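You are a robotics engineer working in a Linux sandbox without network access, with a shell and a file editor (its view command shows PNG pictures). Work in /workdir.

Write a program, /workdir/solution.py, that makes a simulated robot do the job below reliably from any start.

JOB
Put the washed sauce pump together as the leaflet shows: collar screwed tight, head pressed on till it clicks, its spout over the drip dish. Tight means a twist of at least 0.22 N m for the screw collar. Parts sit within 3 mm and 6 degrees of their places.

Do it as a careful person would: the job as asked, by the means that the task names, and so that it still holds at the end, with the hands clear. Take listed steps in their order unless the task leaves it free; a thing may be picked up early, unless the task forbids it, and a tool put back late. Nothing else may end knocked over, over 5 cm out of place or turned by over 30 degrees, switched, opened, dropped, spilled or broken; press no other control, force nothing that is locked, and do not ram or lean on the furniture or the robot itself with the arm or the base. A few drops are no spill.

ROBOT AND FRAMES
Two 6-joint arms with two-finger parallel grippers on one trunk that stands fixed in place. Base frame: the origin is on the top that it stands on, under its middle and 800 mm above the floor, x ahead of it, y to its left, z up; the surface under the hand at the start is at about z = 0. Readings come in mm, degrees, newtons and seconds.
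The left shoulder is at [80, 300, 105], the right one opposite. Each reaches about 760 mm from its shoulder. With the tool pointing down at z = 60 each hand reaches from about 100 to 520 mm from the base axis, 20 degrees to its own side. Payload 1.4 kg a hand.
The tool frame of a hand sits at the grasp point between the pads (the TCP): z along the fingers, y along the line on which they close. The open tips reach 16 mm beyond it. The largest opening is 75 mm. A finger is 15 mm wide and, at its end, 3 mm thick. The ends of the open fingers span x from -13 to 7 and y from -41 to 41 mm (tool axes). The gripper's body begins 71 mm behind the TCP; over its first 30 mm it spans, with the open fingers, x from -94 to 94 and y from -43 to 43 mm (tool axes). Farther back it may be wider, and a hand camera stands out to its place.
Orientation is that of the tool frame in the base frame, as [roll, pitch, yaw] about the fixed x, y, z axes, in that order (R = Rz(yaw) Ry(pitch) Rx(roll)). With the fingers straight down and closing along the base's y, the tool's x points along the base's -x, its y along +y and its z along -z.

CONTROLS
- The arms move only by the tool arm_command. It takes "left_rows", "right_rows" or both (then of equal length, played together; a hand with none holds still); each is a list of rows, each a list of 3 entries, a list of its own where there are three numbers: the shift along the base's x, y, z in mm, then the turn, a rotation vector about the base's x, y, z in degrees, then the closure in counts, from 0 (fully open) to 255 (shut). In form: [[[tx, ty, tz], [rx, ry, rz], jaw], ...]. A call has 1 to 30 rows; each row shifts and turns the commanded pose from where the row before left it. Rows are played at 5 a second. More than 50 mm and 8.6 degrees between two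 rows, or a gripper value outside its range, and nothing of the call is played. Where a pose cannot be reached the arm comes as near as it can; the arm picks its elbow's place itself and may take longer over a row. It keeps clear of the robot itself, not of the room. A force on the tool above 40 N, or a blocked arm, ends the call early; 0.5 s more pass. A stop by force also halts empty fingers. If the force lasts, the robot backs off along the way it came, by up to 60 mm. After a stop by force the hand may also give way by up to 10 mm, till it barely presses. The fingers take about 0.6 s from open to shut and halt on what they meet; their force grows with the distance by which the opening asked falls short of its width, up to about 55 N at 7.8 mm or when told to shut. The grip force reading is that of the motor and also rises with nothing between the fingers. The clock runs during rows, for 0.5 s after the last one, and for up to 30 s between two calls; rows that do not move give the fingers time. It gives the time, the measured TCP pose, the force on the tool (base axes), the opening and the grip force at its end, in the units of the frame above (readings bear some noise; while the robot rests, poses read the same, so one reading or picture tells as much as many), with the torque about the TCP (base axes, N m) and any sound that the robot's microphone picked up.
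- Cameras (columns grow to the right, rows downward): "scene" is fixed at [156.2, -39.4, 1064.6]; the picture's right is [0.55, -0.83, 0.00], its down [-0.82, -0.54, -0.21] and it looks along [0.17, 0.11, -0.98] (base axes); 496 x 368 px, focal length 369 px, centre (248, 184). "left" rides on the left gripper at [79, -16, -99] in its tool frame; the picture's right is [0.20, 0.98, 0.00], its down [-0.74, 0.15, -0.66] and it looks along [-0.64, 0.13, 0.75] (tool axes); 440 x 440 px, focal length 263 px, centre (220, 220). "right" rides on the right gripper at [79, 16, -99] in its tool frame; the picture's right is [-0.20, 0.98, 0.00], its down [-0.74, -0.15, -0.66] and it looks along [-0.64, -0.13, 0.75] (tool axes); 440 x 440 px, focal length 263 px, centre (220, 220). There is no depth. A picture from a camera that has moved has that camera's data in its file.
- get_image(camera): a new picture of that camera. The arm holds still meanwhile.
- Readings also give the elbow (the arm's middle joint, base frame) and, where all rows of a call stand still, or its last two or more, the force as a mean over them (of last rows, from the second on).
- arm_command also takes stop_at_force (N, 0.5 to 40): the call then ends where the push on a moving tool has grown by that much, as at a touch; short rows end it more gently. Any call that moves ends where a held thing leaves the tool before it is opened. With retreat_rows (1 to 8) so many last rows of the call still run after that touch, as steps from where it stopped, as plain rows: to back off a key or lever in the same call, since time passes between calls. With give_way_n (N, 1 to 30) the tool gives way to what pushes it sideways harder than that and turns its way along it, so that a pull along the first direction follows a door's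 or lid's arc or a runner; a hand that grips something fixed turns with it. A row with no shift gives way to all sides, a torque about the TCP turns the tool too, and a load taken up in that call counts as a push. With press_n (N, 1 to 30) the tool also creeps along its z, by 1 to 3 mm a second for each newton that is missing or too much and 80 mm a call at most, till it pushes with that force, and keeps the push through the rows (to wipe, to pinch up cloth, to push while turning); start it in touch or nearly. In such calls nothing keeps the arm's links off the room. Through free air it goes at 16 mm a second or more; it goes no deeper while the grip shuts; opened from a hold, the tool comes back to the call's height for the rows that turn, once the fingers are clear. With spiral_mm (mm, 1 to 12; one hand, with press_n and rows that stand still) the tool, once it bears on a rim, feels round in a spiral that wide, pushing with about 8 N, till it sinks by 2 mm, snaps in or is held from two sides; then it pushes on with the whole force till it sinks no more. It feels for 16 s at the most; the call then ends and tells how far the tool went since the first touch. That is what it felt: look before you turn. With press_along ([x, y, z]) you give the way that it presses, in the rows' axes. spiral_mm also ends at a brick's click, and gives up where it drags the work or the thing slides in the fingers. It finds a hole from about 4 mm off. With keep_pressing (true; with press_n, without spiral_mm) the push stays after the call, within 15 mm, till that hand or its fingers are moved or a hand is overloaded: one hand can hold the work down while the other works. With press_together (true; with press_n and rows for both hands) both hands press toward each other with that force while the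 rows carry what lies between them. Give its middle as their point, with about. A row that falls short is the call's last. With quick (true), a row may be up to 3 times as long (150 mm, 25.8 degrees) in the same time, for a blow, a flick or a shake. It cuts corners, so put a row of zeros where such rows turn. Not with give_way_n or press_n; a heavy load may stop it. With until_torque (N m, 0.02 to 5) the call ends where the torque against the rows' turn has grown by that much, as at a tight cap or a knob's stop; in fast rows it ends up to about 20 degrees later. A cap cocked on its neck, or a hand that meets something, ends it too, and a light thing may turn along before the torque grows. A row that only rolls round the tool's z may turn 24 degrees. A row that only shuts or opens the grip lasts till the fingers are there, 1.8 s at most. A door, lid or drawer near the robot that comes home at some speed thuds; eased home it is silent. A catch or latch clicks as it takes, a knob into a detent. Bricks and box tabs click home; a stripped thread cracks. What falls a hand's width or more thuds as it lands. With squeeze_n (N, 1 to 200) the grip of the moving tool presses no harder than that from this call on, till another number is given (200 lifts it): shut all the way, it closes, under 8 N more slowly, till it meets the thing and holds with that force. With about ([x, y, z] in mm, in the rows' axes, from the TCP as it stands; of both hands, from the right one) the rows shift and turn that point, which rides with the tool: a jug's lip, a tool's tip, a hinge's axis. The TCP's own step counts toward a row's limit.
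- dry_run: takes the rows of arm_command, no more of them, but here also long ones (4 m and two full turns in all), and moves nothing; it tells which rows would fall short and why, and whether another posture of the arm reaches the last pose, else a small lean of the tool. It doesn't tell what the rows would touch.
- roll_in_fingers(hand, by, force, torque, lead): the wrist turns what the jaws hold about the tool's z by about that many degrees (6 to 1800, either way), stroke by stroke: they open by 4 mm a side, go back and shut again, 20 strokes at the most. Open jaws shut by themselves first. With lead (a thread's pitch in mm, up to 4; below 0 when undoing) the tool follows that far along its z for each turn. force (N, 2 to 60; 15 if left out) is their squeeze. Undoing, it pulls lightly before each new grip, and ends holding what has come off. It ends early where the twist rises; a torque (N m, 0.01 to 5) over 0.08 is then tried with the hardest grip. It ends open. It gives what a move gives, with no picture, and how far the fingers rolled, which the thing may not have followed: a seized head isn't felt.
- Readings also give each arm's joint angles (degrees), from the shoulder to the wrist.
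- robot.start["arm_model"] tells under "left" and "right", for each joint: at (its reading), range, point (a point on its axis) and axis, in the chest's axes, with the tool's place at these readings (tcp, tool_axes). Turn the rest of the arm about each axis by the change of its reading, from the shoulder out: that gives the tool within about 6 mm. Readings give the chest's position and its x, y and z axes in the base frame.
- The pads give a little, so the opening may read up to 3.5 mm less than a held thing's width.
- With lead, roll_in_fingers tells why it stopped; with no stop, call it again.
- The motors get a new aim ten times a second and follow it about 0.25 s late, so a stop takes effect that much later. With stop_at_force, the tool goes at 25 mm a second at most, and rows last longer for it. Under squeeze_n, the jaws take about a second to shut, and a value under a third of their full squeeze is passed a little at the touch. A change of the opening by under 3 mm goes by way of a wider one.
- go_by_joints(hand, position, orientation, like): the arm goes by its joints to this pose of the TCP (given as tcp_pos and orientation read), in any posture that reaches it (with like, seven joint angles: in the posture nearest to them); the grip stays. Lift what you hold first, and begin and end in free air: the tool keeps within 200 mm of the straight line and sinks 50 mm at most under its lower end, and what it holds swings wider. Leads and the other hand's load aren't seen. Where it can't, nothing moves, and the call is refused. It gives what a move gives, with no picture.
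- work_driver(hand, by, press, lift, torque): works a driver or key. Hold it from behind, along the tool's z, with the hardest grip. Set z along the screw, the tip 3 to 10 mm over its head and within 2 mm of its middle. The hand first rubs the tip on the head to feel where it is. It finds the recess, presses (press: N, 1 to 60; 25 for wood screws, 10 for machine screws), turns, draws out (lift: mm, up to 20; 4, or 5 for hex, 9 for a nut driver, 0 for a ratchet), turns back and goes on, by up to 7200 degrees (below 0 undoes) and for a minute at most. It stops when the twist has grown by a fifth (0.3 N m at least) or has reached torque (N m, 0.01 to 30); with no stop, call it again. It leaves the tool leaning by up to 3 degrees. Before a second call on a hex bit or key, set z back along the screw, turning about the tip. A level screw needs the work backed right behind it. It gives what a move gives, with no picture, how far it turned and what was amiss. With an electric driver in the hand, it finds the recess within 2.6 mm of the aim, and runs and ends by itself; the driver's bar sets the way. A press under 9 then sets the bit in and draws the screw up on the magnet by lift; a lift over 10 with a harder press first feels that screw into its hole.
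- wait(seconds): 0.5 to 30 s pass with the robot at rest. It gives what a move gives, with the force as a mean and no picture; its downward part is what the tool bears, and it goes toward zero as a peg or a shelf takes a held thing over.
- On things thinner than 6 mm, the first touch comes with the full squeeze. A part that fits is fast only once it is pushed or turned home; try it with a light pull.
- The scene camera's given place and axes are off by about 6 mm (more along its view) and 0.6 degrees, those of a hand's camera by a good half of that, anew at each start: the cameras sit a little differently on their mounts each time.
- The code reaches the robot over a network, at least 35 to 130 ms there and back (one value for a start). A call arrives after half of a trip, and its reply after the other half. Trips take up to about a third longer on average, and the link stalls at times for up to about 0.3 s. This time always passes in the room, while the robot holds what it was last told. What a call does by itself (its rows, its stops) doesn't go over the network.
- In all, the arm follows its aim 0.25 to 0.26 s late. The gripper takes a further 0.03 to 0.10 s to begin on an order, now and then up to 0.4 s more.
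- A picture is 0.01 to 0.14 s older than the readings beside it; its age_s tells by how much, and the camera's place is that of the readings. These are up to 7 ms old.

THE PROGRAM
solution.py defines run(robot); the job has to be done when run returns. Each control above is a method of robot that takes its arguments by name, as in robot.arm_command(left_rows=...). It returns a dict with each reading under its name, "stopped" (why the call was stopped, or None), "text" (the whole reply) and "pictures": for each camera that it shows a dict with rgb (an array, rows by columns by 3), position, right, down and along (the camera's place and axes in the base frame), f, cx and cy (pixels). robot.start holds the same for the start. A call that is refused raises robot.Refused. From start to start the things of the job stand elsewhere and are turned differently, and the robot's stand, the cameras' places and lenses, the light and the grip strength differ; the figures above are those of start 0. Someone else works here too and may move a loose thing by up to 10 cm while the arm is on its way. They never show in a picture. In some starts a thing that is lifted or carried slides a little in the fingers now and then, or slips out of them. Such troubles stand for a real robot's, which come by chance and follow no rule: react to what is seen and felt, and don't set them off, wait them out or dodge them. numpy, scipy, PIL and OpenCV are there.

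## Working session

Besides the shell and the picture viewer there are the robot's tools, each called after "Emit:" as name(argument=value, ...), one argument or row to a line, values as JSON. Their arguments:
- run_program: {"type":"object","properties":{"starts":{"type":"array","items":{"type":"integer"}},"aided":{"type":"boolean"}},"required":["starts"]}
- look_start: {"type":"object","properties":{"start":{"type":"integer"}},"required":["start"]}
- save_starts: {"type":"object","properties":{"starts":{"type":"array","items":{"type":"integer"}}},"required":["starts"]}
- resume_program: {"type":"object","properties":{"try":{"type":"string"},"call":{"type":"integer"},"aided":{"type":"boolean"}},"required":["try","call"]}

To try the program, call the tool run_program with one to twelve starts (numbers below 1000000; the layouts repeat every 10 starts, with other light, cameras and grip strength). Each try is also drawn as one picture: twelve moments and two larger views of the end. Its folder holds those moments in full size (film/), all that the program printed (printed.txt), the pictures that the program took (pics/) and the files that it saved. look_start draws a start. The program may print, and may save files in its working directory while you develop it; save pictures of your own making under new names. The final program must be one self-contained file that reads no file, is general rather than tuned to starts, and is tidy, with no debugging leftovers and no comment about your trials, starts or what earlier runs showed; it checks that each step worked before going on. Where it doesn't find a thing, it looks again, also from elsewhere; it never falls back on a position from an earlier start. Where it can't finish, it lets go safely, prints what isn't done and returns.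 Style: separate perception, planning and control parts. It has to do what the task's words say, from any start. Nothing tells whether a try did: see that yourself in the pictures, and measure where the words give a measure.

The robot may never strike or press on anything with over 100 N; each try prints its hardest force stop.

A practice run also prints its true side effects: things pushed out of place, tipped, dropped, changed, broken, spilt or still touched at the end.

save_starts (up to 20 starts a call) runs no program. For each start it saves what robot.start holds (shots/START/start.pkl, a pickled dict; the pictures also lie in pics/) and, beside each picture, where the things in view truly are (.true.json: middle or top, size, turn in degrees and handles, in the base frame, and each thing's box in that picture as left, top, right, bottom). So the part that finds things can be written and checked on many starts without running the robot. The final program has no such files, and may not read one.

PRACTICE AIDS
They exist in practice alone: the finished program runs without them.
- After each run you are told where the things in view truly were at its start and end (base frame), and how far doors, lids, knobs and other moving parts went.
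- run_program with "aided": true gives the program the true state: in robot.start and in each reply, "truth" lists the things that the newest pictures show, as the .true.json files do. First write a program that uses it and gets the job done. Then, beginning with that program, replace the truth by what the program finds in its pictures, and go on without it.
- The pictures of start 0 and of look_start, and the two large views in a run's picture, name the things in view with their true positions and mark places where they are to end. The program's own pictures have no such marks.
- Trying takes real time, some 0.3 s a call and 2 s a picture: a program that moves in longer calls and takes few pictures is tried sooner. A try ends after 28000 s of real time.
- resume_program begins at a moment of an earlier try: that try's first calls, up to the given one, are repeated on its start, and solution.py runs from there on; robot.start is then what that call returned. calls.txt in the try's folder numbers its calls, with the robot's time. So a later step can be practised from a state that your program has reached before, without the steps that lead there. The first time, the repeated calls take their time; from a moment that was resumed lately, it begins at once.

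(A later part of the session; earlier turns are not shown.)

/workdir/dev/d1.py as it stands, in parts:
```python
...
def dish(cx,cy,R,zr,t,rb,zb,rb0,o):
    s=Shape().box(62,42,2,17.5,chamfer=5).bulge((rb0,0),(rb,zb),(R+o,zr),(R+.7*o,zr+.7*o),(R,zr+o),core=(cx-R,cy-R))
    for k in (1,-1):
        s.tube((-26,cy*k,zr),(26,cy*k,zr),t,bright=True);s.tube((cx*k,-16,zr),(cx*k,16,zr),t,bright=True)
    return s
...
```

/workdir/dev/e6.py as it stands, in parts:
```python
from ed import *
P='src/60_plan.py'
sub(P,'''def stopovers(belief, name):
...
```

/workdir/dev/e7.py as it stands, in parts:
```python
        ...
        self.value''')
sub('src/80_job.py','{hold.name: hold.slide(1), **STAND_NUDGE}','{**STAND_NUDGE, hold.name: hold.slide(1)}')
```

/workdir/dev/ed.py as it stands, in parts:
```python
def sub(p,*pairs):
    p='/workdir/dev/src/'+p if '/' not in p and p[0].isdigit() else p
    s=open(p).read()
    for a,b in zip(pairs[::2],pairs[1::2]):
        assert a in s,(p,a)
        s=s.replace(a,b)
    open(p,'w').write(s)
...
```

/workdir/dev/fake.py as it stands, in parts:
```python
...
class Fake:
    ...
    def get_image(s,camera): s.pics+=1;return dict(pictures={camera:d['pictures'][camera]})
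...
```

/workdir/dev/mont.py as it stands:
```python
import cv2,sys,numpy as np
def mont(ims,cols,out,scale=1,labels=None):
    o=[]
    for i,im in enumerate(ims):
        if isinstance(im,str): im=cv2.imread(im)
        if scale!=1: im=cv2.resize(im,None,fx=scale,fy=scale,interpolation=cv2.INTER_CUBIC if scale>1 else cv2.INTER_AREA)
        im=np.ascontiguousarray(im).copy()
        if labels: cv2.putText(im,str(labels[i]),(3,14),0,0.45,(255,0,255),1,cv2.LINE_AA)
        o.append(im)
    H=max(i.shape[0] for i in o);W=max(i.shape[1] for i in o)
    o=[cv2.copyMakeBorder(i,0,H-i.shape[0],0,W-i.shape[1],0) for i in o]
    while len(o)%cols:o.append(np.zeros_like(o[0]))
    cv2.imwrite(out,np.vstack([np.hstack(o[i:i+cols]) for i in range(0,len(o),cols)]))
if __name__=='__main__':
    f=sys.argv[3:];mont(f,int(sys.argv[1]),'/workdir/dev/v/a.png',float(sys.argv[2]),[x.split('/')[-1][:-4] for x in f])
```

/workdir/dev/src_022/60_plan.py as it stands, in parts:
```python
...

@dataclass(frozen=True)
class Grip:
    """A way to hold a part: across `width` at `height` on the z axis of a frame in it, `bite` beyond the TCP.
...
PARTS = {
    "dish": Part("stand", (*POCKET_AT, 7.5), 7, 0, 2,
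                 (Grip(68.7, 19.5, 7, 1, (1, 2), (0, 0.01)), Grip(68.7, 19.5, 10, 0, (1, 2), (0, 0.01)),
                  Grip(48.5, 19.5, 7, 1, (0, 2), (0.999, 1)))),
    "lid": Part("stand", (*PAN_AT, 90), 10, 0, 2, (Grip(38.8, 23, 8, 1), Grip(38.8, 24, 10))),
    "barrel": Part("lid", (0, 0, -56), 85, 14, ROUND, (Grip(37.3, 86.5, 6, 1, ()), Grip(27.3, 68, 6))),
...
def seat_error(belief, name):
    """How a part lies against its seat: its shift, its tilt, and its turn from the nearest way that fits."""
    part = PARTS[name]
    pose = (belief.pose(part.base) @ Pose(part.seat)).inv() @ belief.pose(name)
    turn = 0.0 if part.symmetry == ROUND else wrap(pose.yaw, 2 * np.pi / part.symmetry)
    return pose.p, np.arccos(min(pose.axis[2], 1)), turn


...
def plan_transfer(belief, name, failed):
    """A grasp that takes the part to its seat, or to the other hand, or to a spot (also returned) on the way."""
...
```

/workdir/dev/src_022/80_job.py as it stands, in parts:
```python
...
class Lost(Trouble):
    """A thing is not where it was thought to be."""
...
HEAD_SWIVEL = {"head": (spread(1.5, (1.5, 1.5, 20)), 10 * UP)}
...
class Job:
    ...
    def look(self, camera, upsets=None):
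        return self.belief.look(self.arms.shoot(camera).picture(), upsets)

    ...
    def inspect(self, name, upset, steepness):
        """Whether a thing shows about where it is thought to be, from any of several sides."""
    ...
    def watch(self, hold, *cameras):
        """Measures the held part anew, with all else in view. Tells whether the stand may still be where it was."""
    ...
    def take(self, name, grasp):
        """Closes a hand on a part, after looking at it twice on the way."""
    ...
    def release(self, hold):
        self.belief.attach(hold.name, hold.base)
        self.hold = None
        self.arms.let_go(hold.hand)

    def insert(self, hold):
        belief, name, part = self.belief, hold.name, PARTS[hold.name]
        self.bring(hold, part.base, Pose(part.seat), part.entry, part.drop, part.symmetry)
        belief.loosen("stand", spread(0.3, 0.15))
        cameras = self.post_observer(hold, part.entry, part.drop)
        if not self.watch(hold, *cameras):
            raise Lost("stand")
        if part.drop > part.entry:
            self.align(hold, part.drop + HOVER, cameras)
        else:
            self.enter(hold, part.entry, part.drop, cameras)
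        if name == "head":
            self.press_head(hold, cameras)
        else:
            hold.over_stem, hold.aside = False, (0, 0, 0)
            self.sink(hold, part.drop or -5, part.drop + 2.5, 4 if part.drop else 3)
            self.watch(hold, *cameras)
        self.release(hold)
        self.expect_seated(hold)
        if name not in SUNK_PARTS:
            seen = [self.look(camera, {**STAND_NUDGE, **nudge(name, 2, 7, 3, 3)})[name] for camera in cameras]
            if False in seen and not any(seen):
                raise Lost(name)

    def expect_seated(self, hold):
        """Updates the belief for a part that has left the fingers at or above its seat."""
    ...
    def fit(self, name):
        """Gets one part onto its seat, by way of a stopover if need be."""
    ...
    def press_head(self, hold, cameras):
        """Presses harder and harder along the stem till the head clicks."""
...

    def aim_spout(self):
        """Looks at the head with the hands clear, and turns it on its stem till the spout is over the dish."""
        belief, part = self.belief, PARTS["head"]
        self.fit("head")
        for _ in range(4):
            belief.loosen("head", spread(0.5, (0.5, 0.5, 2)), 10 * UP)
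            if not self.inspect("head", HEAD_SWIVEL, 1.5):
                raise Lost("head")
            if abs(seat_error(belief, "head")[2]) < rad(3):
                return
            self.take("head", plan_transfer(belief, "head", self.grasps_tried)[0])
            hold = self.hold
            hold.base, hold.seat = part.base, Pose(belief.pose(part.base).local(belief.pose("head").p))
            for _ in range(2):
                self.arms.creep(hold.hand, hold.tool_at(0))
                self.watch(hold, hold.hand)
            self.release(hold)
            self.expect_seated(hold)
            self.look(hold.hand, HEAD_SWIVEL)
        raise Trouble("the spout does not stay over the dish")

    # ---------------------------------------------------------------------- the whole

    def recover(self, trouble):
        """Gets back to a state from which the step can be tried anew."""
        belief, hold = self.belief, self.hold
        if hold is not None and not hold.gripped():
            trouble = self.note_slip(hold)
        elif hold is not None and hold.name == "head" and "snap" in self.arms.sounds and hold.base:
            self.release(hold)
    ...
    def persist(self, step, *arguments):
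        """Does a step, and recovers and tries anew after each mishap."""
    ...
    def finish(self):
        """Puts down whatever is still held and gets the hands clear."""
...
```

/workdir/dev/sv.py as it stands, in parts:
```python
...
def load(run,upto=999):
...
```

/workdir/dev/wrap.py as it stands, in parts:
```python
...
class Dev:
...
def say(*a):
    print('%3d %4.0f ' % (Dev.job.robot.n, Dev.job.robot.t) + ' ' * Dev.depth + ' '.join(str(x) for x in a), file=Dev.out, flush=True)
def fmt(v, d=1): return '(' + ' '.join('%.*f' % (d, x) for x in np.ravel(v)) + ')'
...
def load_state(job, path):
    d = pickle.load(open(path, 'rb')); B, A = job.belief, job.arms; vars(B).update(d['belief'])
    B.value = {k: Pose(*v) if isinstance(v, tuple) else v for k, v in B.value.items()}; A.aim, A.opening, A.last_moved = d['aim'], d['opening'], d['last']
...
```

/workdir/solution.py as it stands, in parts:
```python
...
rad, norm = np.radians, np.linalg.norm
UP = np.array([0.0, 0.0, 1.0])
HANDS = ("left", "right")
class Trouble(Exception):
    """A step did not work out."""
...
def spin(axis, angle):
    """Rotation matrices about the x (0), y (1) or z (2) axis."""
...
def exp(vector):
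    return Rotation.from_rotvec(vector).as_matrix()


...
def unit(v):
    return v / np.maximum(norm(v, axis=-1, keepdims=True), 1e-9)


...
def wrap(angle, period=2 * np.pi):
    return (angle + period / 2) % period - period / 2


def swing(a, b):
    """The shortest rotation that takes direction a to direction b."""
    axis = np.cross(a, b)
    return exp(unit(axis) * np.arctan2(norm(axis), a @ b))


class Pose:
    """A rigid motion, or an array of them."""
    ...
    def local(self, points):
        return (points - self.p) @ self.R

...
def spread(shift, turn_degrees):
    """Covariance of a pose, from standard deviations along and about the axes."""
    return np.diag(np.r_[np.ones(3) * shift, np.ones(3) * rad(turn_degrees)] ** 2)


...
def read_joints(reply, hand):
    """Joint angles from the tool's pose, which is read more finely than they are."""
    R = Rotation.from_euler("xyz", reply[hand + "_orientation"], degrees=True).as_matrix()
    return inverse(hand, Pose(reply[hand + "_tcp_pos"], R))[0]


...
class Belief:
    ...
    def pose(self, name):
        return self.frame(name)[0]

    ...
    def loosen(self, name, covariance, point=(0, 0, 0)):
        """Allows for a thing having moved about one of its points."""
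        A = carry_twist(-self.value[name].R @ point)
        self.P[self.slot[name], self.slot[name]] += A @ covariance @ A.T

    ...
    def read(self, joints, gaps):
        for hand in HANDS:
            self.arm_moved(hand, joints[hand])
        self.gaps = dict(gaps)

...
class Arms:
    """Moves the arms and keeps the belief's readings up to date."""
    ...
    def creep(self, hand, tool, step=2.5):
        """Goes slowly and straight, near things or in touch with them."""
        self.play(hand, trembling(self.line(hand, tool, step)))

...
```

```bash
cd /workdir/dev && cat ed.py && python - <<'E'
from ed import *
sub('src/60_plan.py','''@dataclass
class Grasp:''','''def head_error(belief):
    """How far the head stands beside the pump's axis, and by how much its spout is turned from the dish."""
    return norm(belief.pose("lid").local(belief.pose("head").p)[:2]), seat_error(belief, "head")[2]


def plan_straightening(belief):
    """The swing about the piston's foot that sets the piston upright and has the head on it face the dish."""
    lid = belief.pose("lid")
    foot = lid(np.add(PARTS["barrel"].seat, PARTS["piston"].seat))
    R = exp(-head_error(belief)[1] * lid.axis) @ swing(unit(belief.pose("head").p - foot), lid.axis)
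    return Pose(foot, R) @ Pose(-foot)


@dataclass
class Grasp:''')
sub('src/80_job.py','''            self.press_head(hold, cameras)
        else:
            hold.over_stem, hold.aside = False, (0, 0, 0)
''','''            self.press_head(hold, cameras)
            self.straighten(hold, cameras)
        else:
            hold.over_stem, hold.aside = False, (0, 0, 0)
''')
s=open('src/80_job.py').read()
a=s.index('    def aim_spout(self):');b=s.index('    # ---------------------------------------------------------------------- the whole')
s=s[:a]+'''    def straighten(self, hold, cameras):
        """Swings the head that has clicked on till the piston stands upright and the spout is over the dish."""
        hold.base, hold.seat = PARTS["head"].base, Pose(PARTS["head"].seat)
        hold.over_stem, hold.aside = False, (0, 0, 0)
        for _ in range(3):
            beside, turn = head_error(self.belief)
            if beside < 1.5 and abs(turn) < rad(1.5):
                return
            self.arms.creep(hold.hand, plan_straightening(self.belief) @ self.belief.pose(hold.hand))
            self.watch(hold, *cameras)

    def aim_spout(self):
        """Looks at the head with the hands clear, and sets it right if it leans or is turned from the dish."""
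        belief = self.belief
        self.fit("head")
        for most_beside in (2.5, 3, 4.5, 6):
            belief.loosen("head", spread(0.5, (0.5, 0.5, 2)), 10 * UP)
            if not self.inspect("head", HEAD_SWIVEL, 1.5):
                raise Lost("head")
            beside, turn = head_error(belief)
            if beside < most_beside and abs(turn) < rad(3):
                return
            self.take("head", plan_transfer(belief, "head", self.grasps_tried)[0])
            hold = self.hold
            self.straighten(hold, [hold.hand])
            self.release(hold)
            self.expect_seated(hold)
            self.look(hold.hand, HEAD_SWIVEL)
        raise Trouble("the spout does not stay over the dish")

'''+s[b:]
open('src/80_job.py','w').write(s)
E
cat > x_push.py <<'E'

import json as _json
_cfg = _json.load(open('/workdir/dev/x_push.json'))
def _truth(job, tag):
    for c in ('scene', 'left', 'right'): job.robot.get_image(camera=c)
    T = job.robot.truth; st = T['sauce pump stand']; a = rad(st['yaw']); R = spin(2, a)
    f = lambda n: fmt((np.array(T[n]['centre']) - T['pump lid']['centre']) @ R, 1) + ' t%d' % T[n]['tilt']
    msg = ' '.join([tag, 'stand t%d' % st['tilt'], 'piston', f('piston'), 'head', f('pump head'), 'turn %d' % np.degrees(wrap(rad(T['pump head']['yaw']) - a)), 'belief', fmt(job.belief.pose('lid').local(job.belief.pose('head').p) @ job.belief.value['lid'].R.T)])
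    say('XX', msg); print(msg)
def _run(job):
    load_state(job, '/workdir/runs/%s/state_head.pkl' % _cfg['run']); B, A = job.belief, job.arms
    B.read({h: read_joints(job.robot.start, h) for h in HANDS}, {h: job.robot.start[h + '_finger_gap'] for h in HANDS})
    try:
        job.persist(job.fit, 'head'); _truth(job, 'fitted'); job.persist(job.aim_spout); _truth(job, 'aimed')
    except Trouble as t: print('Stopped', t)
    job.finish()
Job.run = _run
_init = Job.__init__
def _i(job, r):
    r.start['pictures'].setdefault('scene', dict(right=(1, 0, 0), down=(0, 1, 0), along=(0, 0, 1), position=(0, 0, 0))); _init(job, r)
Job.__init__ = _i
_bear = Arms.bear
def _b(A, hand, point, force, *a):
    _bear(A, hand, point, np.array(force) + A.belief.pose('stand').R @ _cfg['push'], *a)
Arms.bear = _b
_st = Job.straighten
def _s(job, hold, cams):
    _truth(job, 'held')
    if _cfg['skip'] and not hasattr(Dev, 'skipped'): Dev.skipped = 1; hold.over_stem = False; return
    _st(job, hold, cams); _truth(job, 'straight')
Job.straighten = _s
E
python - <<'E'
import pickle
for s in (60,63,64,65): print(s,pickle.load(open(f'/workdir/runs/022_start{s}/state_head.pkl','rb'))['n'])
E
echo '{"run":"022_start63","push":[1.5,-2.5,0],"skip":1}' > x_push.json; sh build.sh 0 x_push.py; python -c "import ast;ast.parse(open('../solution.py').read())"
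```

```text
def sub(p,*pairs):
    p='/workdir/dev/src/'+p if '/' not in p and p[0].isdigit() else p
    s=open(p).read()
    for a,b in zip(pairs[::2],pairs[1::2]):
        assert a in s,(p,a)
        s=s.replace(a,b)
    open(p,'w').write(s)
def cut(p,a,b,new):
    p='/workdir/dev/src/'+p if '/' not in p and p[0].isdigit() else p
    s=open(p).read();i=s.index(a);j=s.index(b,i) if b else len(s)
    open(p,'w').write(s[:i]+new+s[j:])
60 294
63 358
64 302
65 323
```

Emit:
resume_program(
  try="022_start63",
  call=358,
  aided=true,
)

```text
start 63: the program ran to its end; ended at 895 s after 66 calls; force stops 0; side effects: none; picture: runs/025_start63/film.png
truly, at the start (base frame, mm): sauce pump stand middle [355.0, -119.0, 98.0], turned -25.0 degrees; pump lid middle [456.0, 228.0, 68.0], turned -107.0 degrees; pump barrel middle [433.0, 106.0, 98.0], turned 75.0 degrees; valve ball middle [269.0, 38.0, 61.0], turned 54.0 degrees; return spring middle [269.0, 78.0, 74.0], turned 25.0 degrees; piston middle [494.0, -11.0, 86.0], turned -76.0 degrees; drip dish middle [269.0, 268.0, 64.0], turned 73.0 degrees; screw collar middle [365.0, 118.0, 64.0], turned -2.0 degrees; pump head middle [329.0, 222.0, 80.0], turned -6.0 degrees; bun bottom middle [371.0, -317.0, 28.0]; tongs middle [507.0, 389.0, 63.0], turned -2.0 degrees; kitchen timer middle [290.0, 400.0, 65.0], turned -65.0 degrees; bun bottom middle [268.0, -318.0, 28.0]; pump drying board middle [344.0, 155.0, 66.0], turned -96.0 degrees; tomato slice middle [395.0, -430.0, 22.0]; tomato slice middle [260.0, -444.0, 22.0]
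truly, at the end (base frame, mm): sauce pump stand middle [355.0, -119.0, 98.0], turned -25.0 degrees; pump lid middle [368.0, -91.0, 154.0], turned 155.0 degrees; drip dish middle [334.0, -165.0, 66.0], turned -24.0 degrees; screw collar middle [368.0, -91.0, 166.0], turned -19.0 degrees; pump head middle [355.0, -126.0, 217.0], turned -23.0 degrees; tomato slice middle [260.0, -444.0, 22.0]; bun bottom middle [268.0, -318.0, 28.0]; bun bottom middle [371.0, -317.0, 28.0]; bamboo board middle [326.0, -480.0, 10.0], turned -85.0 degrees; tomato slice middle [395.0, -430.0, 22.0]; lettuce leaf middle [287.0, -546.0, 21.0], its own corners [[262.0, -495.0, 19.0], [236.0, -579.0, 21.0], [327.0, -574.0, 27.0], [326.0, -499.0, 23.0]], 100% lying open; dial middle [290.0, 400.0, 96.0], turned to 0.0 degrees (shut 0.0, open 355.0); lettuce leaf middle [288.0, -551.0, 25.0], its own corners [[247.0, -515.0, 23.0], [239.0, -568.0, 23.0], [322.0, -599.0, 38.0], [321.0, -513.0, 26.0]], 100% lying open; kitchen timer middle [290.0, 400.0, 65.0], turned -65.0 degrees; bun top middle [291.0, -663.0, 31.0]; pump drying board middle [344.0, 155.0, 66.0], turned -96.0 degrees
truly, parts that move: drip tray slides from 0 (shut) to 85 (open) mm: 0 at the start, 0 to 0 on the way, 0 at the end; dial turns from 0 (shut) to 355 (open) degrees: 0 at the start, 0 to 0 on the way, 0 at the end
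held stand t0 piston (1.3 -0.5 27.0) t4 head (3.5 -35.9 65.0) t4 turn 0 belief (1.2 -0.7 63.2)
fitted stand t0 piston (0.4 -0.9 27.0) t5 head (3.0 -37.2 63.0) t3 turn 2 belief (1.7 -0.9 62.1)
aimed stand t0 piston (0.4 -0.9 27.0) t5 head (3.0 -37.2 63.0) t3 turn 2 belief (0.7 -1.8 61.8)
```

```bash
cd /workdir && sed -n '/press_head/,$p' runs/025_start63/trace.txt | grep -v truth | cut -c1-170 | head -50; cat dev/zo.py dev/ov.py
```

```text
 42  862   press_head head@(1.9 1.7 9.0)(1.2 -0.9)-0 [right,left]
 43  864    . r 10 at (367.8 -99.2 234.1) lag (9.9 11.5 23.8) (4.3 -4.9 0.4) F (-0.6 0.4 4.3) T (0.02 0.02 -0.01) gap 37.6 56.3   
 43  864    bear (-0.09 0.10 -5.00) => (0.60 -0.40 -4.30) (0.02 -0.03 0.02)
 44  867    . r 11 at (366.5 -101.1 230.3) lag (28.8 31.6 52.3) (10.5 -11.5 1.2) F (0.8 3.7 8.8) T (0.09 -0.02 0.00) gap 37.6 56.1   
 44  867    bear (-0.19 0.20 -10.00) => (-0.80 -3.70 -8.80) (-0.04 -0.02 0.01)
 45  870    . r 10 at (366.3 -101.1 228.0) lag (44.5 42.3 70.5) (14.1 -16.6 0.5) F (1.5 3.5 12.4) T (0.14 -0.03 0.03) gap 37.6 56.8   
 45  870    bear (-0.26 0.28 -13.99) => (-1.50 -3.50 -12.40) (-0.10 -0.02 -0.02)
 46  872    . r 10 at (366.0 -101.0 222.9) lag (57.6 51.5 80.7) (16.7 -20.4 0.3) F (1.0 3.2 14.2) T (0.17 -0.14 0.00) gap 37.6 55.7   snap
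 46  872    bear (-0.32 0.34 -16.99) => (-1.00 -3.20 -14.20) (-0.14 0.09 0.01)
 47  876    . r 17 at (368.4 -97.0 228.3) lag (2.4 4.0 5.6) (1.2 -1.1 -0.1) F (0.7 1.1 2.0) T (0.02 0.05 -0.01) gap 37.6 55.4   
 48  876    look r boar:0.77/47 lid:0.91/43 head:0.70/99 pist:NO coll:0.71/93
 49  876    look l stan:NO lid:0.81/68 pist:NO coll:0.74/95
 49  876   -> press_head None head@(4.2 -1.2 1.2)(0.4 -0.6)-2 
 49  876   straighten head@(4.2 -1.2 1.2)(0.4 -0.6)-2 [right,left]
 52  876    XX held stand t0 piston (1.3 -0.5 27.0) t4 head (3.5 -35.9 65.0) t4 turn 0 belief (1.2 -0.7 63.2)
 52  876   -> straighten None head@(1.7 -0.4 1.5)(0.4 -0.6)-2 
 52  876   release head@(1.7 -0.4 1.5)(0.4 -0.6)-2
 53  880    . r 6 at (366.1 -99.4 225.4) lag (0.3 0.7 2.2) (0.1 -0.5 0.0) F (-0.3 -0.6 -0.7) T (0.03 -0.02 0.02) gap 61.9 0.1   
 54  883    . r 14 at (343.1 -110.5 248.2) lag (0.5 -0.6 -1.1) (-0.2 0.2 -0.2) F (0.1 0.0 -0.8) T (0.00 0.00 0.01) gap 61.9 0.2   
 54  883   -> release None head 
 55  883   look r boar:0.68/69 stan:NO lid:0.84/49 head:0.85/115~(0.5 -0.1 -1.1 1.4) pist:NO coll:0.74/95
 56  883   look l stan:NO lid:0.87/68 head:NO pist:NO coll:0.81/95
 56  883  -> insert None head 
 59  883 XX fitted stand t0 piston (0.4 -0.9 27.0) t5 head (3.0 -37.2 63.0) t3 turn 2 belief (1.7 -0.9 62.1)
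 59  883 aim_spout
 59  883  fit head
 59  883  inspect head . 1.50
 60  888   . l 14 at (275.3 303.1 388.7) lag (1.4 -0.3 -0.2) (0.3 0.1 -0.3) F (0.3 -1.4 -0.8) T (0.01 -0.01 0.00) gap 75.3 0.0   
 60  888   plan_view right head . .
 61  892   . r 14 at (350.5 -169.7 253.9) lag (-0.4 0.0 1.1) (-0.2 -0.6 0.2) F (-1.3 -0.5 -1.8) T (-0.03 0.02 0.01) gap 74.7 0.0   
 62  892   look r stan:0.75/102 head:0.56/117~(-1.0 -0.9 -0.4 1.9) dish:NO coll:0.82/33
 62  892  -> inspect True 
 65  892 XX aimed stand t0 piston (0.4 -0.9 27.0) t5 head (3.0 -37.2 63.0) t3 turn 2 belief (0.7 -1.8 61.8)
 65  892 finish
 66  895  . r 12 at (251.4 -398.0 291.3) lag (1.1 0.3 1.9) (-0.1 -0.3 0.1) F (0.5 -0.2 1.8) T (-0.01 0.02 -0.01) gap 74.7 0.2   
 66  895 END cpu 5.884992001 MB 228
"""zo.py RUN thing x,y,z half scale cols n...: raw crops around a point of a thing with thin overlay."""
from rp import *
from mont import mont
run,name=sys.argv[1:3];pt=np.array(eval(sys.argv[3]),float);half=float(sys.argv[4]);size=int(sys.argv[5]);cols=int(sys.argv[6]);O=[];Lb=[];cache={}
for a in sys.argv[7:]:
    r,n=(a.split(':') if ':' in a else (run,a));n=int(n)
    if r not in cache: cache[r]={s.n:s for s in shots_of(r)}
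    s=cache[r][n];B=belief_at(r,n);pic=s.picture();cam=B.pose(s.camera+' camera');loc=cam.local(B.pose(name)(pt));c=pic.project(loc);h=half*pic.f/loc[2];k=size/(2*h)
    M=np.array([[k,0,size/2-k*c[0]],[0,k,size/2-k*c[1]]]);im=cv2.warpAffine(s.data['rgb'][...,::-1],M,(size,size),flags=cv2.INTER_CUBIC)
    for t in B.things():
        ol=Outline(pic,cam,SHAPES[t],B.pose(t),B.blockers(s.camera,t))
        if len(ol):
            for p in ol.place(np.zeros(6))[0]: cv2.circle(im,tuple(int(round(v)) for v in M@np.r_[p,1]),1,(0,255,0) if B.seen.get(t) else (0,255,255),-1)
    O.append(im);Lb.append(r[-2:]+' %d %s'%(n,s.camera[0]))
mont(O,cols,'/workdir/dev/v/a.png',1,Lb)
import cv2,sys,glob
from mont import mont
# ov.py RUN cols scale x0,y0,x1,y1 n n n
r=sys.argv[1];x0,y0,x1,y1=map(int,sys.argv[4].split(','))
f=[glob.glob('/workdir/runs/%s/ov/%03d_*.jpg'%(r,int(n)))[0] for n in sys.argv[5:]]
mont([cv2.imread(x)[y0:y1,x0:x1] for x in f],int(sys.argv[2]),'/workdir/dev/v/a.png',float(sys.argv[3]),[x.split('/')[-1][:-4] for x in f])
```

```bash
cd /workdir/dev && sed -n '/ enter /,/press_head/p' ../runs/025_start63/trace.txt | grep -v truth | cut -c1-150 | head -40; python zo.py 025_start63 lid 0,0,55 55 420 3 48 49 55 56 62
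```

```text
 13  809   enter head@(4.7 1.9 33.8)(0.6 0.5)-1 13 0 [right,left]
 13  809    align head@(4.7 1.9 33.8)(0.6 0.5)-1 20.00 [right,left]
 14  813     . r 12 at (367.1 -99.3 249.4) lag (-0.8 0.7 0.8) (-0.0 0.2 0.0) F (-0.1 -0.4 -0.2) T (-0.03 0.04 0.00) gap 37.6 56.6   
 15  813     look r boar:0.70/43 lid:NO head:0.71/100 pist:NO coll:0.69/70
 16  813     look l stan:NO lid:0.61/71 head:NO pist:NO coll:0.80/95
 17  816     . r 11 at (366.6 -99.5 248.5) lag (-0.7 -0.1 0.2) (-0.2 -0.0 -0.1) F (-1.5 -2.5 -3.6) T (0.03 0.00 0.00) gap 37.6 56.0   
 18  819     . r 11 at (367.7 -99.7 247.7) lag (0.4 -0.3 -0.6) (0.0 0.3 -0.2) F (-1.0 -1.0 -1.7) T (0.02 -0.02 0.03) gap 37.6 56.2   
 18  819    -> align None head@(0.4 -0.2 19.5)(-0.1 0.2)-0 
 18  819    sink head@(0.4 -0.2 19.5)(-0.1 0.2)-0 5 9
 19  822     . r 11 at (370.7 -98.2 240.1) lag (3.7 0.6 7.0) (0.7 -1.4 -0.1) F (0.9 0.3 0.9) T (-0.04 -0.04 -0.01) gap 37.6 56.6   
 20  824     . r 6 at (369.5 -98.5 240.1) lag (4.8 0.7 8.6) (0.9 -1.7 -0.1) F (0.4 0.1 1.4) T (0.01 -0.01 -0.01) gap 37.6 55.7   
 21  826     . r 6 at (368.8 -98.6 240.1) lag (5.6 0.9 10.1) (1.2 -2.1 -0.3) F (0.1 -0.5 1.0) T (0.02 -0.03 0.02) gap 37.6 56.1   
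 21  826    -> sink False head@(1.9 2.0 12.0)(1.9 -1.4)-0 
 22  828    . r 9 at (367.1 -100.8 247.6) lag (-0.2 -1.4 -0.6) (-0.0 0.0 0.0) F (-1.4 0.1 -1.5) T (0.01 0.01 -0.01) gap 37.6 56.0   
 23  828    look r boar:0.70/44 lid:0.69/39 head:0.71/100 pist:NO coll:0.68/73
 24  828    look l lid:0.73/70 head:NO pist:NO coll:0.82/95
 24  828    align head@(0.7 -2.3 19.8)(0.5 0.2)0 20.00 [right,left]
 25  832     . r 11 at (368.0 -99.6 247.6) lag (0.7 -1.5 -0.3) (0.0 0.1 -0.0) F (0.6 0.4 -0.6) T (0.01 -0.02 -0.03) gap 37.6 56.5   
 26  832     look r boar:0.77/47 lid:0.79/39 head:0.72/100 pist:NO coll:0.69/71
 27  832     look l stan:NO lid:0.70/71 head:NO pist:NO coll:0.85/96
 28  835     . r 11 at (367.2 -97.5 248.2) lag (-0.2 0.4 0.4) (0.1 -0.2 0.1) F (-0.3 -0.2 0.0) T (0.04 0.01 -0.04) gap 37.6 55.6   
 29  838     . r 11 at (367.2 -97.1 248.0) lag (-0.2 0.8 0.2) (-0.1 -0.2 0.0) F (1.3 0.3 -0.4) T (0.01 -0.01 0.01) gap 37.6 55.8   
 29  838    -> align None head@(-0.4 0.6 20.2)(0.0 -0.2)0 
 29  838    sink head@(-0.4 0.6 20.2)(0.0 -0.2)0 5 9
 30  841     . r 11 at (368.5 -95.6 240.1) lag (1.4 1.8 7.4) (0.6 -1.4 -0.0) F (-1.4 -1.8 0.1) T (-0.02 0.06 0.07) gap 37.6 56.5   
 31  843     . r 6 at (369.2 -96.6 240.2) lag (3.0 2.0 9.1) (1.0 -1.7 -0.3) F (0.2 -0.1 0.1) T (0.02 -0.02 -0.03) gap 37.6 56.3   
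 32  844     . r 6 at (368.8 -96.2 240.0) lag (3.9 3.1 10.6) (1.3 -2.2 -0.1) F (0.8 -0.1 3.5) T (0.02 0.02 0.00) gap 37.6 55.6   
 32  844    -> sink False head@(1.6 2.9 12.4)(2.0 -1.5)0 
 33  847    . r 9 at (366.7 -97.8 247.4) lag (-0.7 0.0 -0.4) (-0.1 -0.2 0.0) F (2.6 -0.3 2.4) T (0.02 -0.01 0.02) gap 37.6 55.9   
 34  847    look r boar:0.71/51 lid:0.85/39 head:0.72/99 pist:NO coll:0.69/71
 35  847    look l lid:0.78/69 head:NO pist:NO coll:0.77/96
 35  847    align head@(0.6 -1.0 19.6)(0.3 -0.2)0 20.00 [right,left]
 36  850     . r 11 at (367.1 -97.2 248.0) lag (-0.1 0.0 0.3) (-0.0 0.0 -0.0) F (-2.0 -1.3 -2.4) T (0.04 -0.06 -0.05) gap 37.6 55.6   
 37  850     look r lid:0.67/39 head:0.69/100 pist:0.86/36~(-0.0 0.2 -0.0 2.7) coll:NO
 38  850     look l lid:0.81/69 head:NO pist:NO coll:0.79/95
 39  854     . r 11 at (364.5 -92.9 247.0) lag (-1.1 0.6 -0.6) (-0.0 0.0 0.3) F (0.6 0.2 0.3) T (-0.01 0.01 -0.02) gap 37.6 56.1   
 40  857     . r 11 at (365.7 -94.1 247.2) lag (0.1 -0.5 -0.4) (-0.1 0.1 0.0) F (1.2 1.0 1.3) T (-0.01 0.02 0.02) gap 37.6 56.4   
 40  857    -> align None head@(0.3 -0.5 19.6)(-0.2 0.0)0 
 40  857    sink head@(0.3 -0.5 19.6)(-0.2 0.0)0 5 9
 41  860     . r 11 at (367.3 -91.8 236.9) lag (2.0 1.4 4.2) (0.6 -1.1 -0.1) F (0.7 0.5 1.3) T (0.01 0.02 0.00) gap 37.6 56.1   
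```

View /workdir/dev/v/a.png

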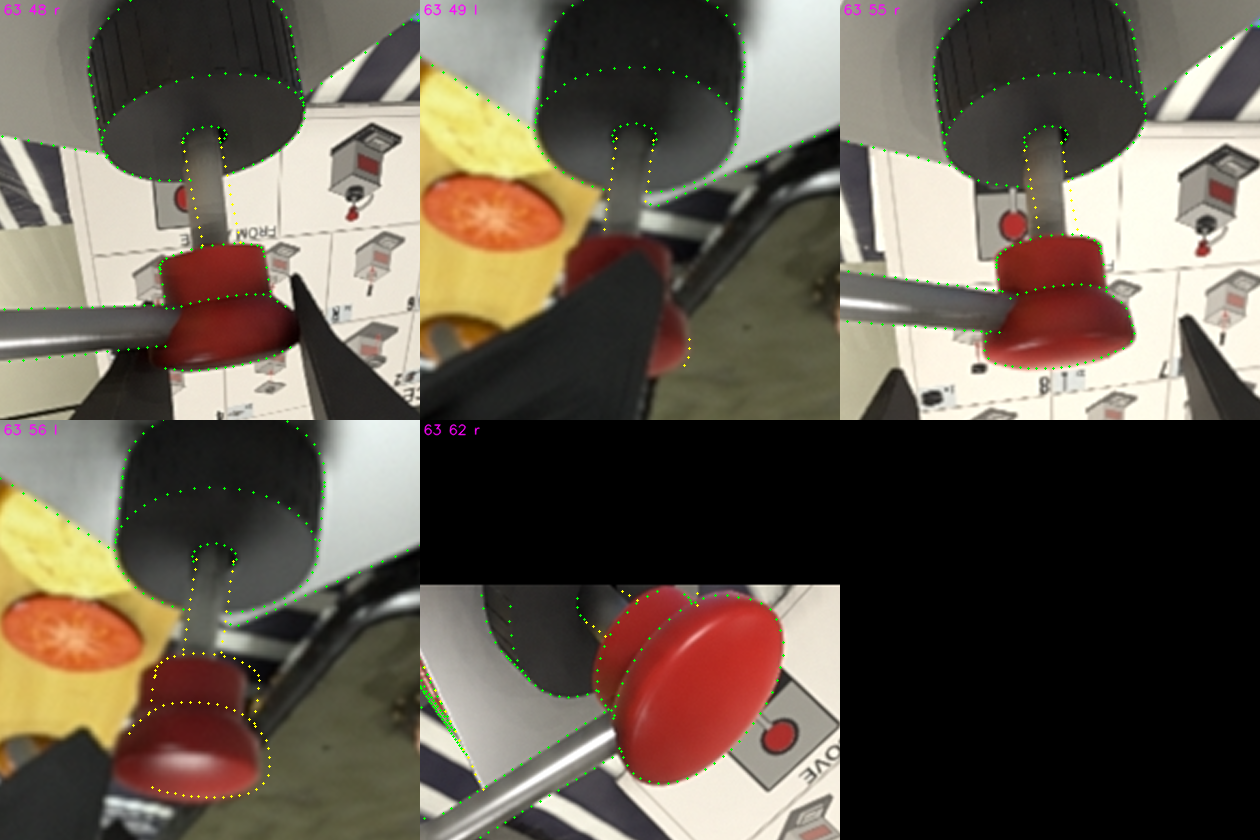

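```bash
cd /workdir/dev && sed -n '1,/ enter /p' ../runs/025_start63/trace.txt | grep -v truth | cut -c1-170 | head -40; python zo.py 025_start63 head 0,0,5 55 420 3 4 6 9 11 12 13 16 24 38
```

```text
  0  781 fit head
  0  781  plan_transfer head .
  0  781  -> plan_transfer [right m14.1 w39 b4 lean-50,None] 0.3s
  0  781  take head right m14.1 w39 b4 lean-50
  1  786   . r 21 at (300.4 219.8 131.8) lag (1.7 -0.5 5.4) (0.4 -0.4 -0.0) F (0.3 -0.3 0.8) T (0.01 0.00 0.03) gap 61.5 0.1   
  2  786   look r boar:0.95/39 head:0.66/116
  3  790   . r 14 at (316.7 237.8 103.9) lag (-0.0 -0.4 -1.8) (-0.2 0.0 0.1) F (-0.9 -2.6 -1.0) T (-0.01 0.01 0.00) gap 61.5 0.0   
  4  790   UPSET head (3.3 0.9 -0.1) (-0.1 -0.0 -2.2)
  4  790   look r head:0.70/114~(3.5 1.0 -0.2 2.2)
  5  793   . r 10 at (334.1 251.0 96.4) lag (1.4 -0.5 5.5) (0.5 -0.3 -0.2) F (0.9 6.5 0.6) T (-0.02 0.02 -0.02) gap 61.5 0.1   
  6  795   . r 6 at (332.0 252.4 91.9) lag (0.0 0.8 3.7) (0.3 -0.1 -0.1) F (1.3 4.9 0.1) T (-0.03 -0.04 0.04) gap 61.5 0.0   
  7  797   . r 5 at (332.3 252.5 91.1) lag (0.3 0.9 3.0) (0.2 -0.2 -0.1) F (0.9 -0.4 0.0) T (-0.02 0.01 0.02) gap 37.6 56.1   
  7  797  lift head 45.00
  8  800   . r 11 at (331.3 251.7 132.0) lag (-0.6 0.2 -0.9) (-0.4 0.1 -0.1) F (1.3 0.7 0.5) T (0.00 0.00 -0.01) gap 37.6 56.4   
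  8  800  -> lift None head 
  9  800  look r boar:1.00/36 head:0.61/101
  9  800  insert head
  9  800   bring head stand (0.0 32.0 152.0)(0.0 0.0)0 13 0 1
 10  806    . r 21 at (373.2 -101.2 262.0) lag (1.6 1.6 1.3) (-0.0 0.1 -0.3) F (0.8 1.0 1.3) T (0.05 -0.02 -0.02) gap 37.6 56.3   
 10  806   -> bring None head@(0.5 2.2 32.8)(-0.1 0.2)-0 
 10  806   post_observer head@(0.5 2.2 32.8)(-0.1 0.2)-0 13 0
 10  806    plan_view left head . . .
 11  809    . l 14 at (330.1 -2.6 311.9) lag (1.0 2.0 1.1) (-0.1 -0.4 0.3) F (-0.5 0.2 -0.1) T (0.01 0.00 0.05) gap 75.3 0.1   
 11  809   -> post_observer [right,left] head@(0.5 2.0 32.7)(-0.2 0.2)-0 
 12  809   look r lid:0.73/30 head:0.69/101 pist:NO coll:0.59/41~(-0.9 0.6 -0.6 0.4)
 13  809   look l lid:0.58/72 head:NO pist:NO coll:0.71/95
 13  809   enter head@(4.7 1.9 33.8)(0.6 0.5)-1 13 0 [right,left]Traceback (most recent call last):
  File "/workdir/dev/zo.py", line 8, in <module>
    s=cache[r][n];B=belief_at(r,n);pic=s.picture();cam=B.pose(s.camera+' camera');loc=cam.local(B.pose(name)(pt));c=pic.project(loc);h=half*pic.f/loc[2];k=size/(2*h)
      ~~~~~~~~^^^
KeyError: 6
```

View /workdir/dev/v/a.png

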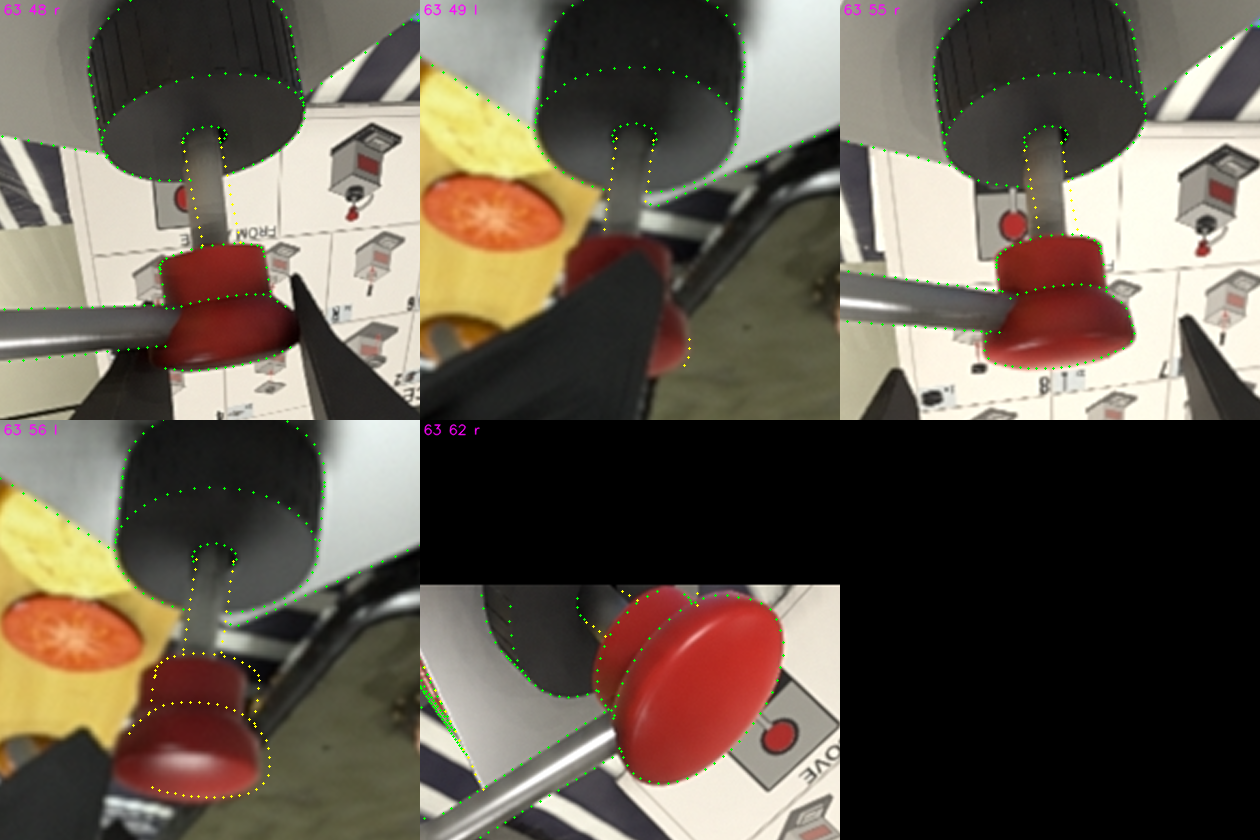

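```bash
cd /workdir/dev && cat src/30_picture.py
```

```text
# =====================================================================================
# Perception: edges in pictures
# =====================================================================================

PACKING = np.float32(200)


def packed(image):
    """The image in half the memory."""
    return np.round(image * PACKING).astype(np.int16)


def sample(image, pixels):
    """The values of an image, packed or not, at pixel positions of shape (a, b, 2)."""
    values = cv2.remap(image, np.ascontiguousarray(pixels, np.float32), None, cv2.INTER_LINEAR)
    return values / PACKING if image.dtype == np.int16 else values


def doubled(normals):
    """Directions with their angle doubled, so that both senses of an edge count the same."""
    return np.stack([normals[..., 0] ** 2 - normals[..., 1] ** 2, 2 * normals[..., 0] * normals[..., 1]], -1)


def signature(normals, bright_left):
    """What a picture's field of edges holds where an edge with these normals lies."""
    sided = 0.5 * bright_left[:, None]
    return np.hstack([(1 - sided) * doubled(normals), -sided * normals]).astype(np.float32)


def blueness(rgb):
    """About 0.4 on the board, 0 on anything grey and below -0.4 on red, whatever the colour cast."""
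    red, green, blue = cv2.GaussianBlur(rgb.astype(np.float32), (0, 0), 0.7).transpose(2, 0, 1)
    tint = (green + blue - 2 * red) / (green + blue + 30)
    return tint - np.median(tint[np.abs(tint) < 0.18])


@dataclass
class Shot:
    """A picture as it came, with the arms' readings at the time."""
    camera: str
    data: dict
    joints: dict
    gaps: dict

    def picture(self):
        return Picture(self.camera, self.data, self.data["rgb"])

    def board_picture(self):
        """A picture in which nothing shows but the board's blue."""
        blue = np.clip(blueness(self.data["rgb"]) / 0.14 - 1, 0, 1)
        return Picture(self.camera, self.data, np.dstack([60 + 120 * blue] * 3))


class Picture:
    """A camera's picture, with what is needed to find edges in it."""

    def __init__(self, camera, data, rgb):
        self.camera, self.rgb, self.f = camera, rgb, data["f"]
        self.centre = np.array([data["cx"], data["cy"]]) - 0.5
        vivid = np.clip(3 * rgb.astype(np.float32) - 2 * rgb.mean(-1, np.float32, keepdims=True), 0, 400)
        tone = cv2.GaussianBlur((vivid / 255) ** 0.6 * 255, (0, 0), 0.7)
        gx, gy = (cv2.Sobel(tone, cv2.CV_32F, *d, scale=1 / 8) for d in ((1, 0), (0, 1)))
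        xx, yy, xy = (gx ** 2).mean(-1), (gy ** 2).mean(-1), (gx * gy).mean(-1)
        strength = np.sqrt((xx + yy + np.hypot(xx - yy, 2 * xy)) / 2)
        self.faint = float(np.clip(2.2 * np.percentile(strength, 20), 1.2, 4.0))
        angle = np.arctan2(2 * xy, xx - yy) / 2
        across = np.dstack([np.cos(angle), np.sin(angle)])
        grid = np.indices(strength.shape, np.float32)[::-1].transpose(1, 2, 0)
        crest = (strength >= sample(strength, grid + across)) & (strength > sample(strength, grid - across))
        weight = crest * strength ** 2 / (strength ** 2 + (1.6 * self.faint) ** 2)
        brighter = across * np.sign(across[..., 0] * gx.sum(-1) + across[..., 1] * gy.sum(-1))[..., None]
        self.gx, self.gy = packed(gx), packed(gy)
        self.crests = packed(np.dstack([doubled(across), brighter]) * weight[..., None])

    def likeness(self, look):
        """How much each pixel has of one of the looks that tell the things apart, from 0 to 1."""
        blue, grey = blueness(self.rgb), self.rgb.mean(-1, np.float32)
        light, plain = grey / np.percentile(grey, 95), np.clip(2 - np.abs(blue) / 0.13, 0, 1)
        glint = cv2.morphologyEx(light, cv2.MORPH_TOPHAT, np.ones((5, 5), np.uint8))
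        return {"plain": plain, "red": np.clip(-blue / 0.25 - 1, 0, 1),
                "dark": plain * np.clip(3 - light / 0.2, 0, 1), "white": plain * np.clip(light / 0.2 - 2, 0, 1),
                "glinting": np.clip(cv2.GaussianBlur(glint * plain, (0, 0), 1.8) / 0.07, 0, 1)}[look]

    @lru_cache(maxsize=6)
    def field(self, blur):
        """Thin edges, as doubled directions and as directions to their brighter side, smeared to peak at about 1."""
        return cv2.GaussianBlur(self.crests * np.float32(2.4 * blur / PACKING), (0, 0), blur)

    def project(self, local):
        """Pixels of points in the camera's frame."""
        return local[..., :2] / np.maximum(local[..., 2:], 1) * self.f + self.centre

    def inside(self, local, border=3):
        height, width = self.rgb.shape[:2]
        pixels = self.project(local)
        return (local[..., 2] > 25) & (pixels > border).all(-1) & (pixels < (width - border, height - border)).all(-1)

    def normals(self, local, tangents):
        along = unit(self.project(local + 0.1 * tangents) - self.project(local))
        return np.stack([-along[..., 1], along[..., 0]], -1)

    def nearest_edges(self, pixels, normals, bright_left, reach):
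        """How far along each normal the best edge lies, and whether there is one."""
        steps = np.arange(-reach - 0.5, reach + 0.6, 0.5)
        track = pixels[:, None] + normals[:, None] * steps[:, None]
        gx, gy = sample(self.gx, track), sample(self.gy, track)
        nx, ny = normals[:, :1, None], normals[:, 1:, None]
        rise = gx * nx + gy * ny
        across, along = np.sqrt((rise ** 2).mean(-1)), np.sqrt(((gy * nx - gx * ny) ** 2).mean(-1))
        before, here, after = across[:, :-2], across[:, 1:-1], across[:, 2:]
        peak = (here >= before) & (here > after) & (here > self.faint) & (here > 1.8 * along[:, 1:-1])
        peak &= ~bright_left[:, None] | (rise[:, 1:-1].sum(-1) < 0)
        merit = peak * np.sqrt(np.minimum(here, 12)) * np.exp(-0.5 * (steps[1:-1] / (0.6 * reach)) ** 2)
        best = np.arange(len(pixels)), merit.argmax(1)
        bend = np.minimum(before[best] - 2 * here[best] + after[best], -1e-6)
        found = merit[best] > 0
        return found * (steps[1:-1][best[1]] + 0.25 * (before[best] - after[best]) / bend), found


@dataclass
class Match:
    """How a thing lies in a picture, as a twist from where it was expected."""
    twist: np.ndarray
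    information: np.ndarray
    pull: np.ndarray
    support: float
    pinned: float
    count: int

    def surpasses(self, support):
        """Whether more of the outline fits than chance would add to that share."""
        return self.support > support + 1.5 / self.count ** 0.8


class Outline:
    """The edge points of a thing that a camera should see. Twists turn them about `pivot`, else about its origin."""

    def __init__(self, picture, camera, shape, pose, blockers, pivot=None):
        self.picture, self.camera, self.pivot = picture, camera, pose.p if pivot is None else pivot
        eye = pose.local(camera.p)
        points, tangents, edge, bright_left = shape.outline(eye)
        local = camera.local(pose(points))
        way = np.cumsum(np.minimum(norm(np.diff(picture.project(local), axis=0, prepend=0), axis=1), 1.5))
        seen = (np.diff(way // 1.5, prepend=-1) > 0) & picture.inside(local) & ~shape.hides(points, eye, -0.4)
        for other, at, margin in blockers:
            if seen.any():
                seen[seen] = ~other.hides(at.local(pose(points[seen])), at.local(camera.p), margin)
        self.points, self.tangents = pose(points[seen]) - self.pivot, tangents[seen] @ pose.R.T
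        self.edge, self.bright_left = edge[seen], bright_left[seen]

    def __len__(self):
        return len(self.points)

    def place(self, twist):
        """Pixels, normals and depths, and how the pixels move with a further twist."""
        pose = Pose(self.pivot).nudged(twist)
        arm = self.points @ pose.R.T
        local = self.camera.local(arm + pose.p)
        normals = self.picture.normals(local, self.tangents @ pose.R.T @ self.camera.R)
        depth = np.maximum(local[:, 2], 1)
        slope = np.concatenate([np.broadcast_to(np.eye(2), (len(arm), 2, 2)),
                                -local[:, :2, None] / depth[:, None, None]], 2)
        slope = slope @ self.camera.R.T * (self.picture.f / depth)[:, None, None]
        motion = np.concatenate([slope, np.cross(arm[:, None], slope)], 2)
        return self.picture.project(local), normals, depth, motion

    def edges(self, twist, reach):
        """For each point: its normal, how it moves along it, how far off the picture's edge is, and its weight."""
        pixels, normals, depth, motion = self.place(twist)
        offset, found = self.picture.nearest_edges(pixels, normals, self.bright_left, reach)
        sharing = np.minimum(np.bincount(self.edge)[self.edge], 14)
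        trust = found / (0.5 ** 2 + sharing * (0.2 ** 2 + (0.15 * self.picture.f / depth) ** 2))
        return normals, np.einsum("ni,nij->nj", normals, motion), offset, trust


def search_twist(outlines, root):
    """The twist, within a spread of root @ root.T, that lays the outlines best on their pictures' edges."""
    stride = max(1, sum(map(len, outlines)) // (70 + 40 * len(outlines)))
    placed = [[values[::stride] for values in outline.place(np.zeros(6))] for outline in outlines]
    across = np.vstack([np.einsum("ni,nij->nj", normals, motion) for _, normals, _, motion in placed]) @ root
    _, sizes, modes = np.linalg.svd(across / np.sqrt(len(across)), full_matrices=False)
    modes, sizes = root @ modes[sizes > 0.5].T, sizes[sizes > 0.5]
    if not len(sizes):
        return np.zeros(6)
    random, count = np.random.default_rng(0), int(np.clip(12 * np.prod(np.maximum(sizes, 1)), 200, 4000))
    guesses = np.vstack([0 * sizes, 1.3 * random.standard_normal((count, len(sizes)))])
    for blur, keep, step in ((2.5, 24, 1.5), (1.5, 10, 0.7), (0.9, 1, 0)):
        merit = -0.008 * (guesses ** 2).sum(1)
        for outline, (pixels, normals, _, motion) in zip(outlines, placed):
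            moved = pixels[:, None] + (motion @ modes @ guesses.T).transpose(0, 2, 1)
            wanted = signature(normals, outline.bright_left[::stride])
            merit += np.einsum("nkc,nc->k", sample(outline.picture.field(blur), moved), wanted) / len(across)
        best = guesses[np.argsort(-merit)[:keep]]
        jitter = random.standard_normal((25 * keep, len(sizes))) * np.minimum(step / sizes, 0.7)
        guesses = np.vstack([best, np.repeat(best, 25, 0) + jitter])
    return modes @ best[0]


def fit_outlines(outlines, covariance, tolerance=0.9):
    """Lays one thing's outlines on their pictures' edges, given the spread of where the thing may be."""
    values, vectors = np.linalg.eigh(covariance)
    root = vectors * np.sqrt(np.maximum(values, 1e-12))
    twist = search_twist(outlines, root)
    for reach in (3.0, 2.0, 1.5 * tolerance / 0.9):
        normals, J, offset, trust = map(np.concatenate, zip(*(outline.edges(twist, reach) for outline in outlines)))
        wanted = offset + J @ twist
        for _ in range(3):
            weight = trust / (1 + ((wanted - J @ twist) / (0.35 * reach)) ** 2)
            information, pull = J.T @ (J * weight[:, None]), J.T @ (weight * wanted)
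            twist = root @ np.linalg.solve(np.eye(6) + root.T @ information @ root, root.T @ pull)
    good = (trust > 0) & (np.abs(wanted - J @ twist) < tolerance)
    pinned = np.linalg.eigvalsh(normals[good].T @ normals[good])[0]
    return Match(twist, information, pull, good.mean(), pinned, len(good))
```

```bash
cd /workdir/dev && python zo.py 025_start63 head 0,0,5 55 420 3 2 4 9 12 13 16 24 37 38
```

```text
(no output)
```

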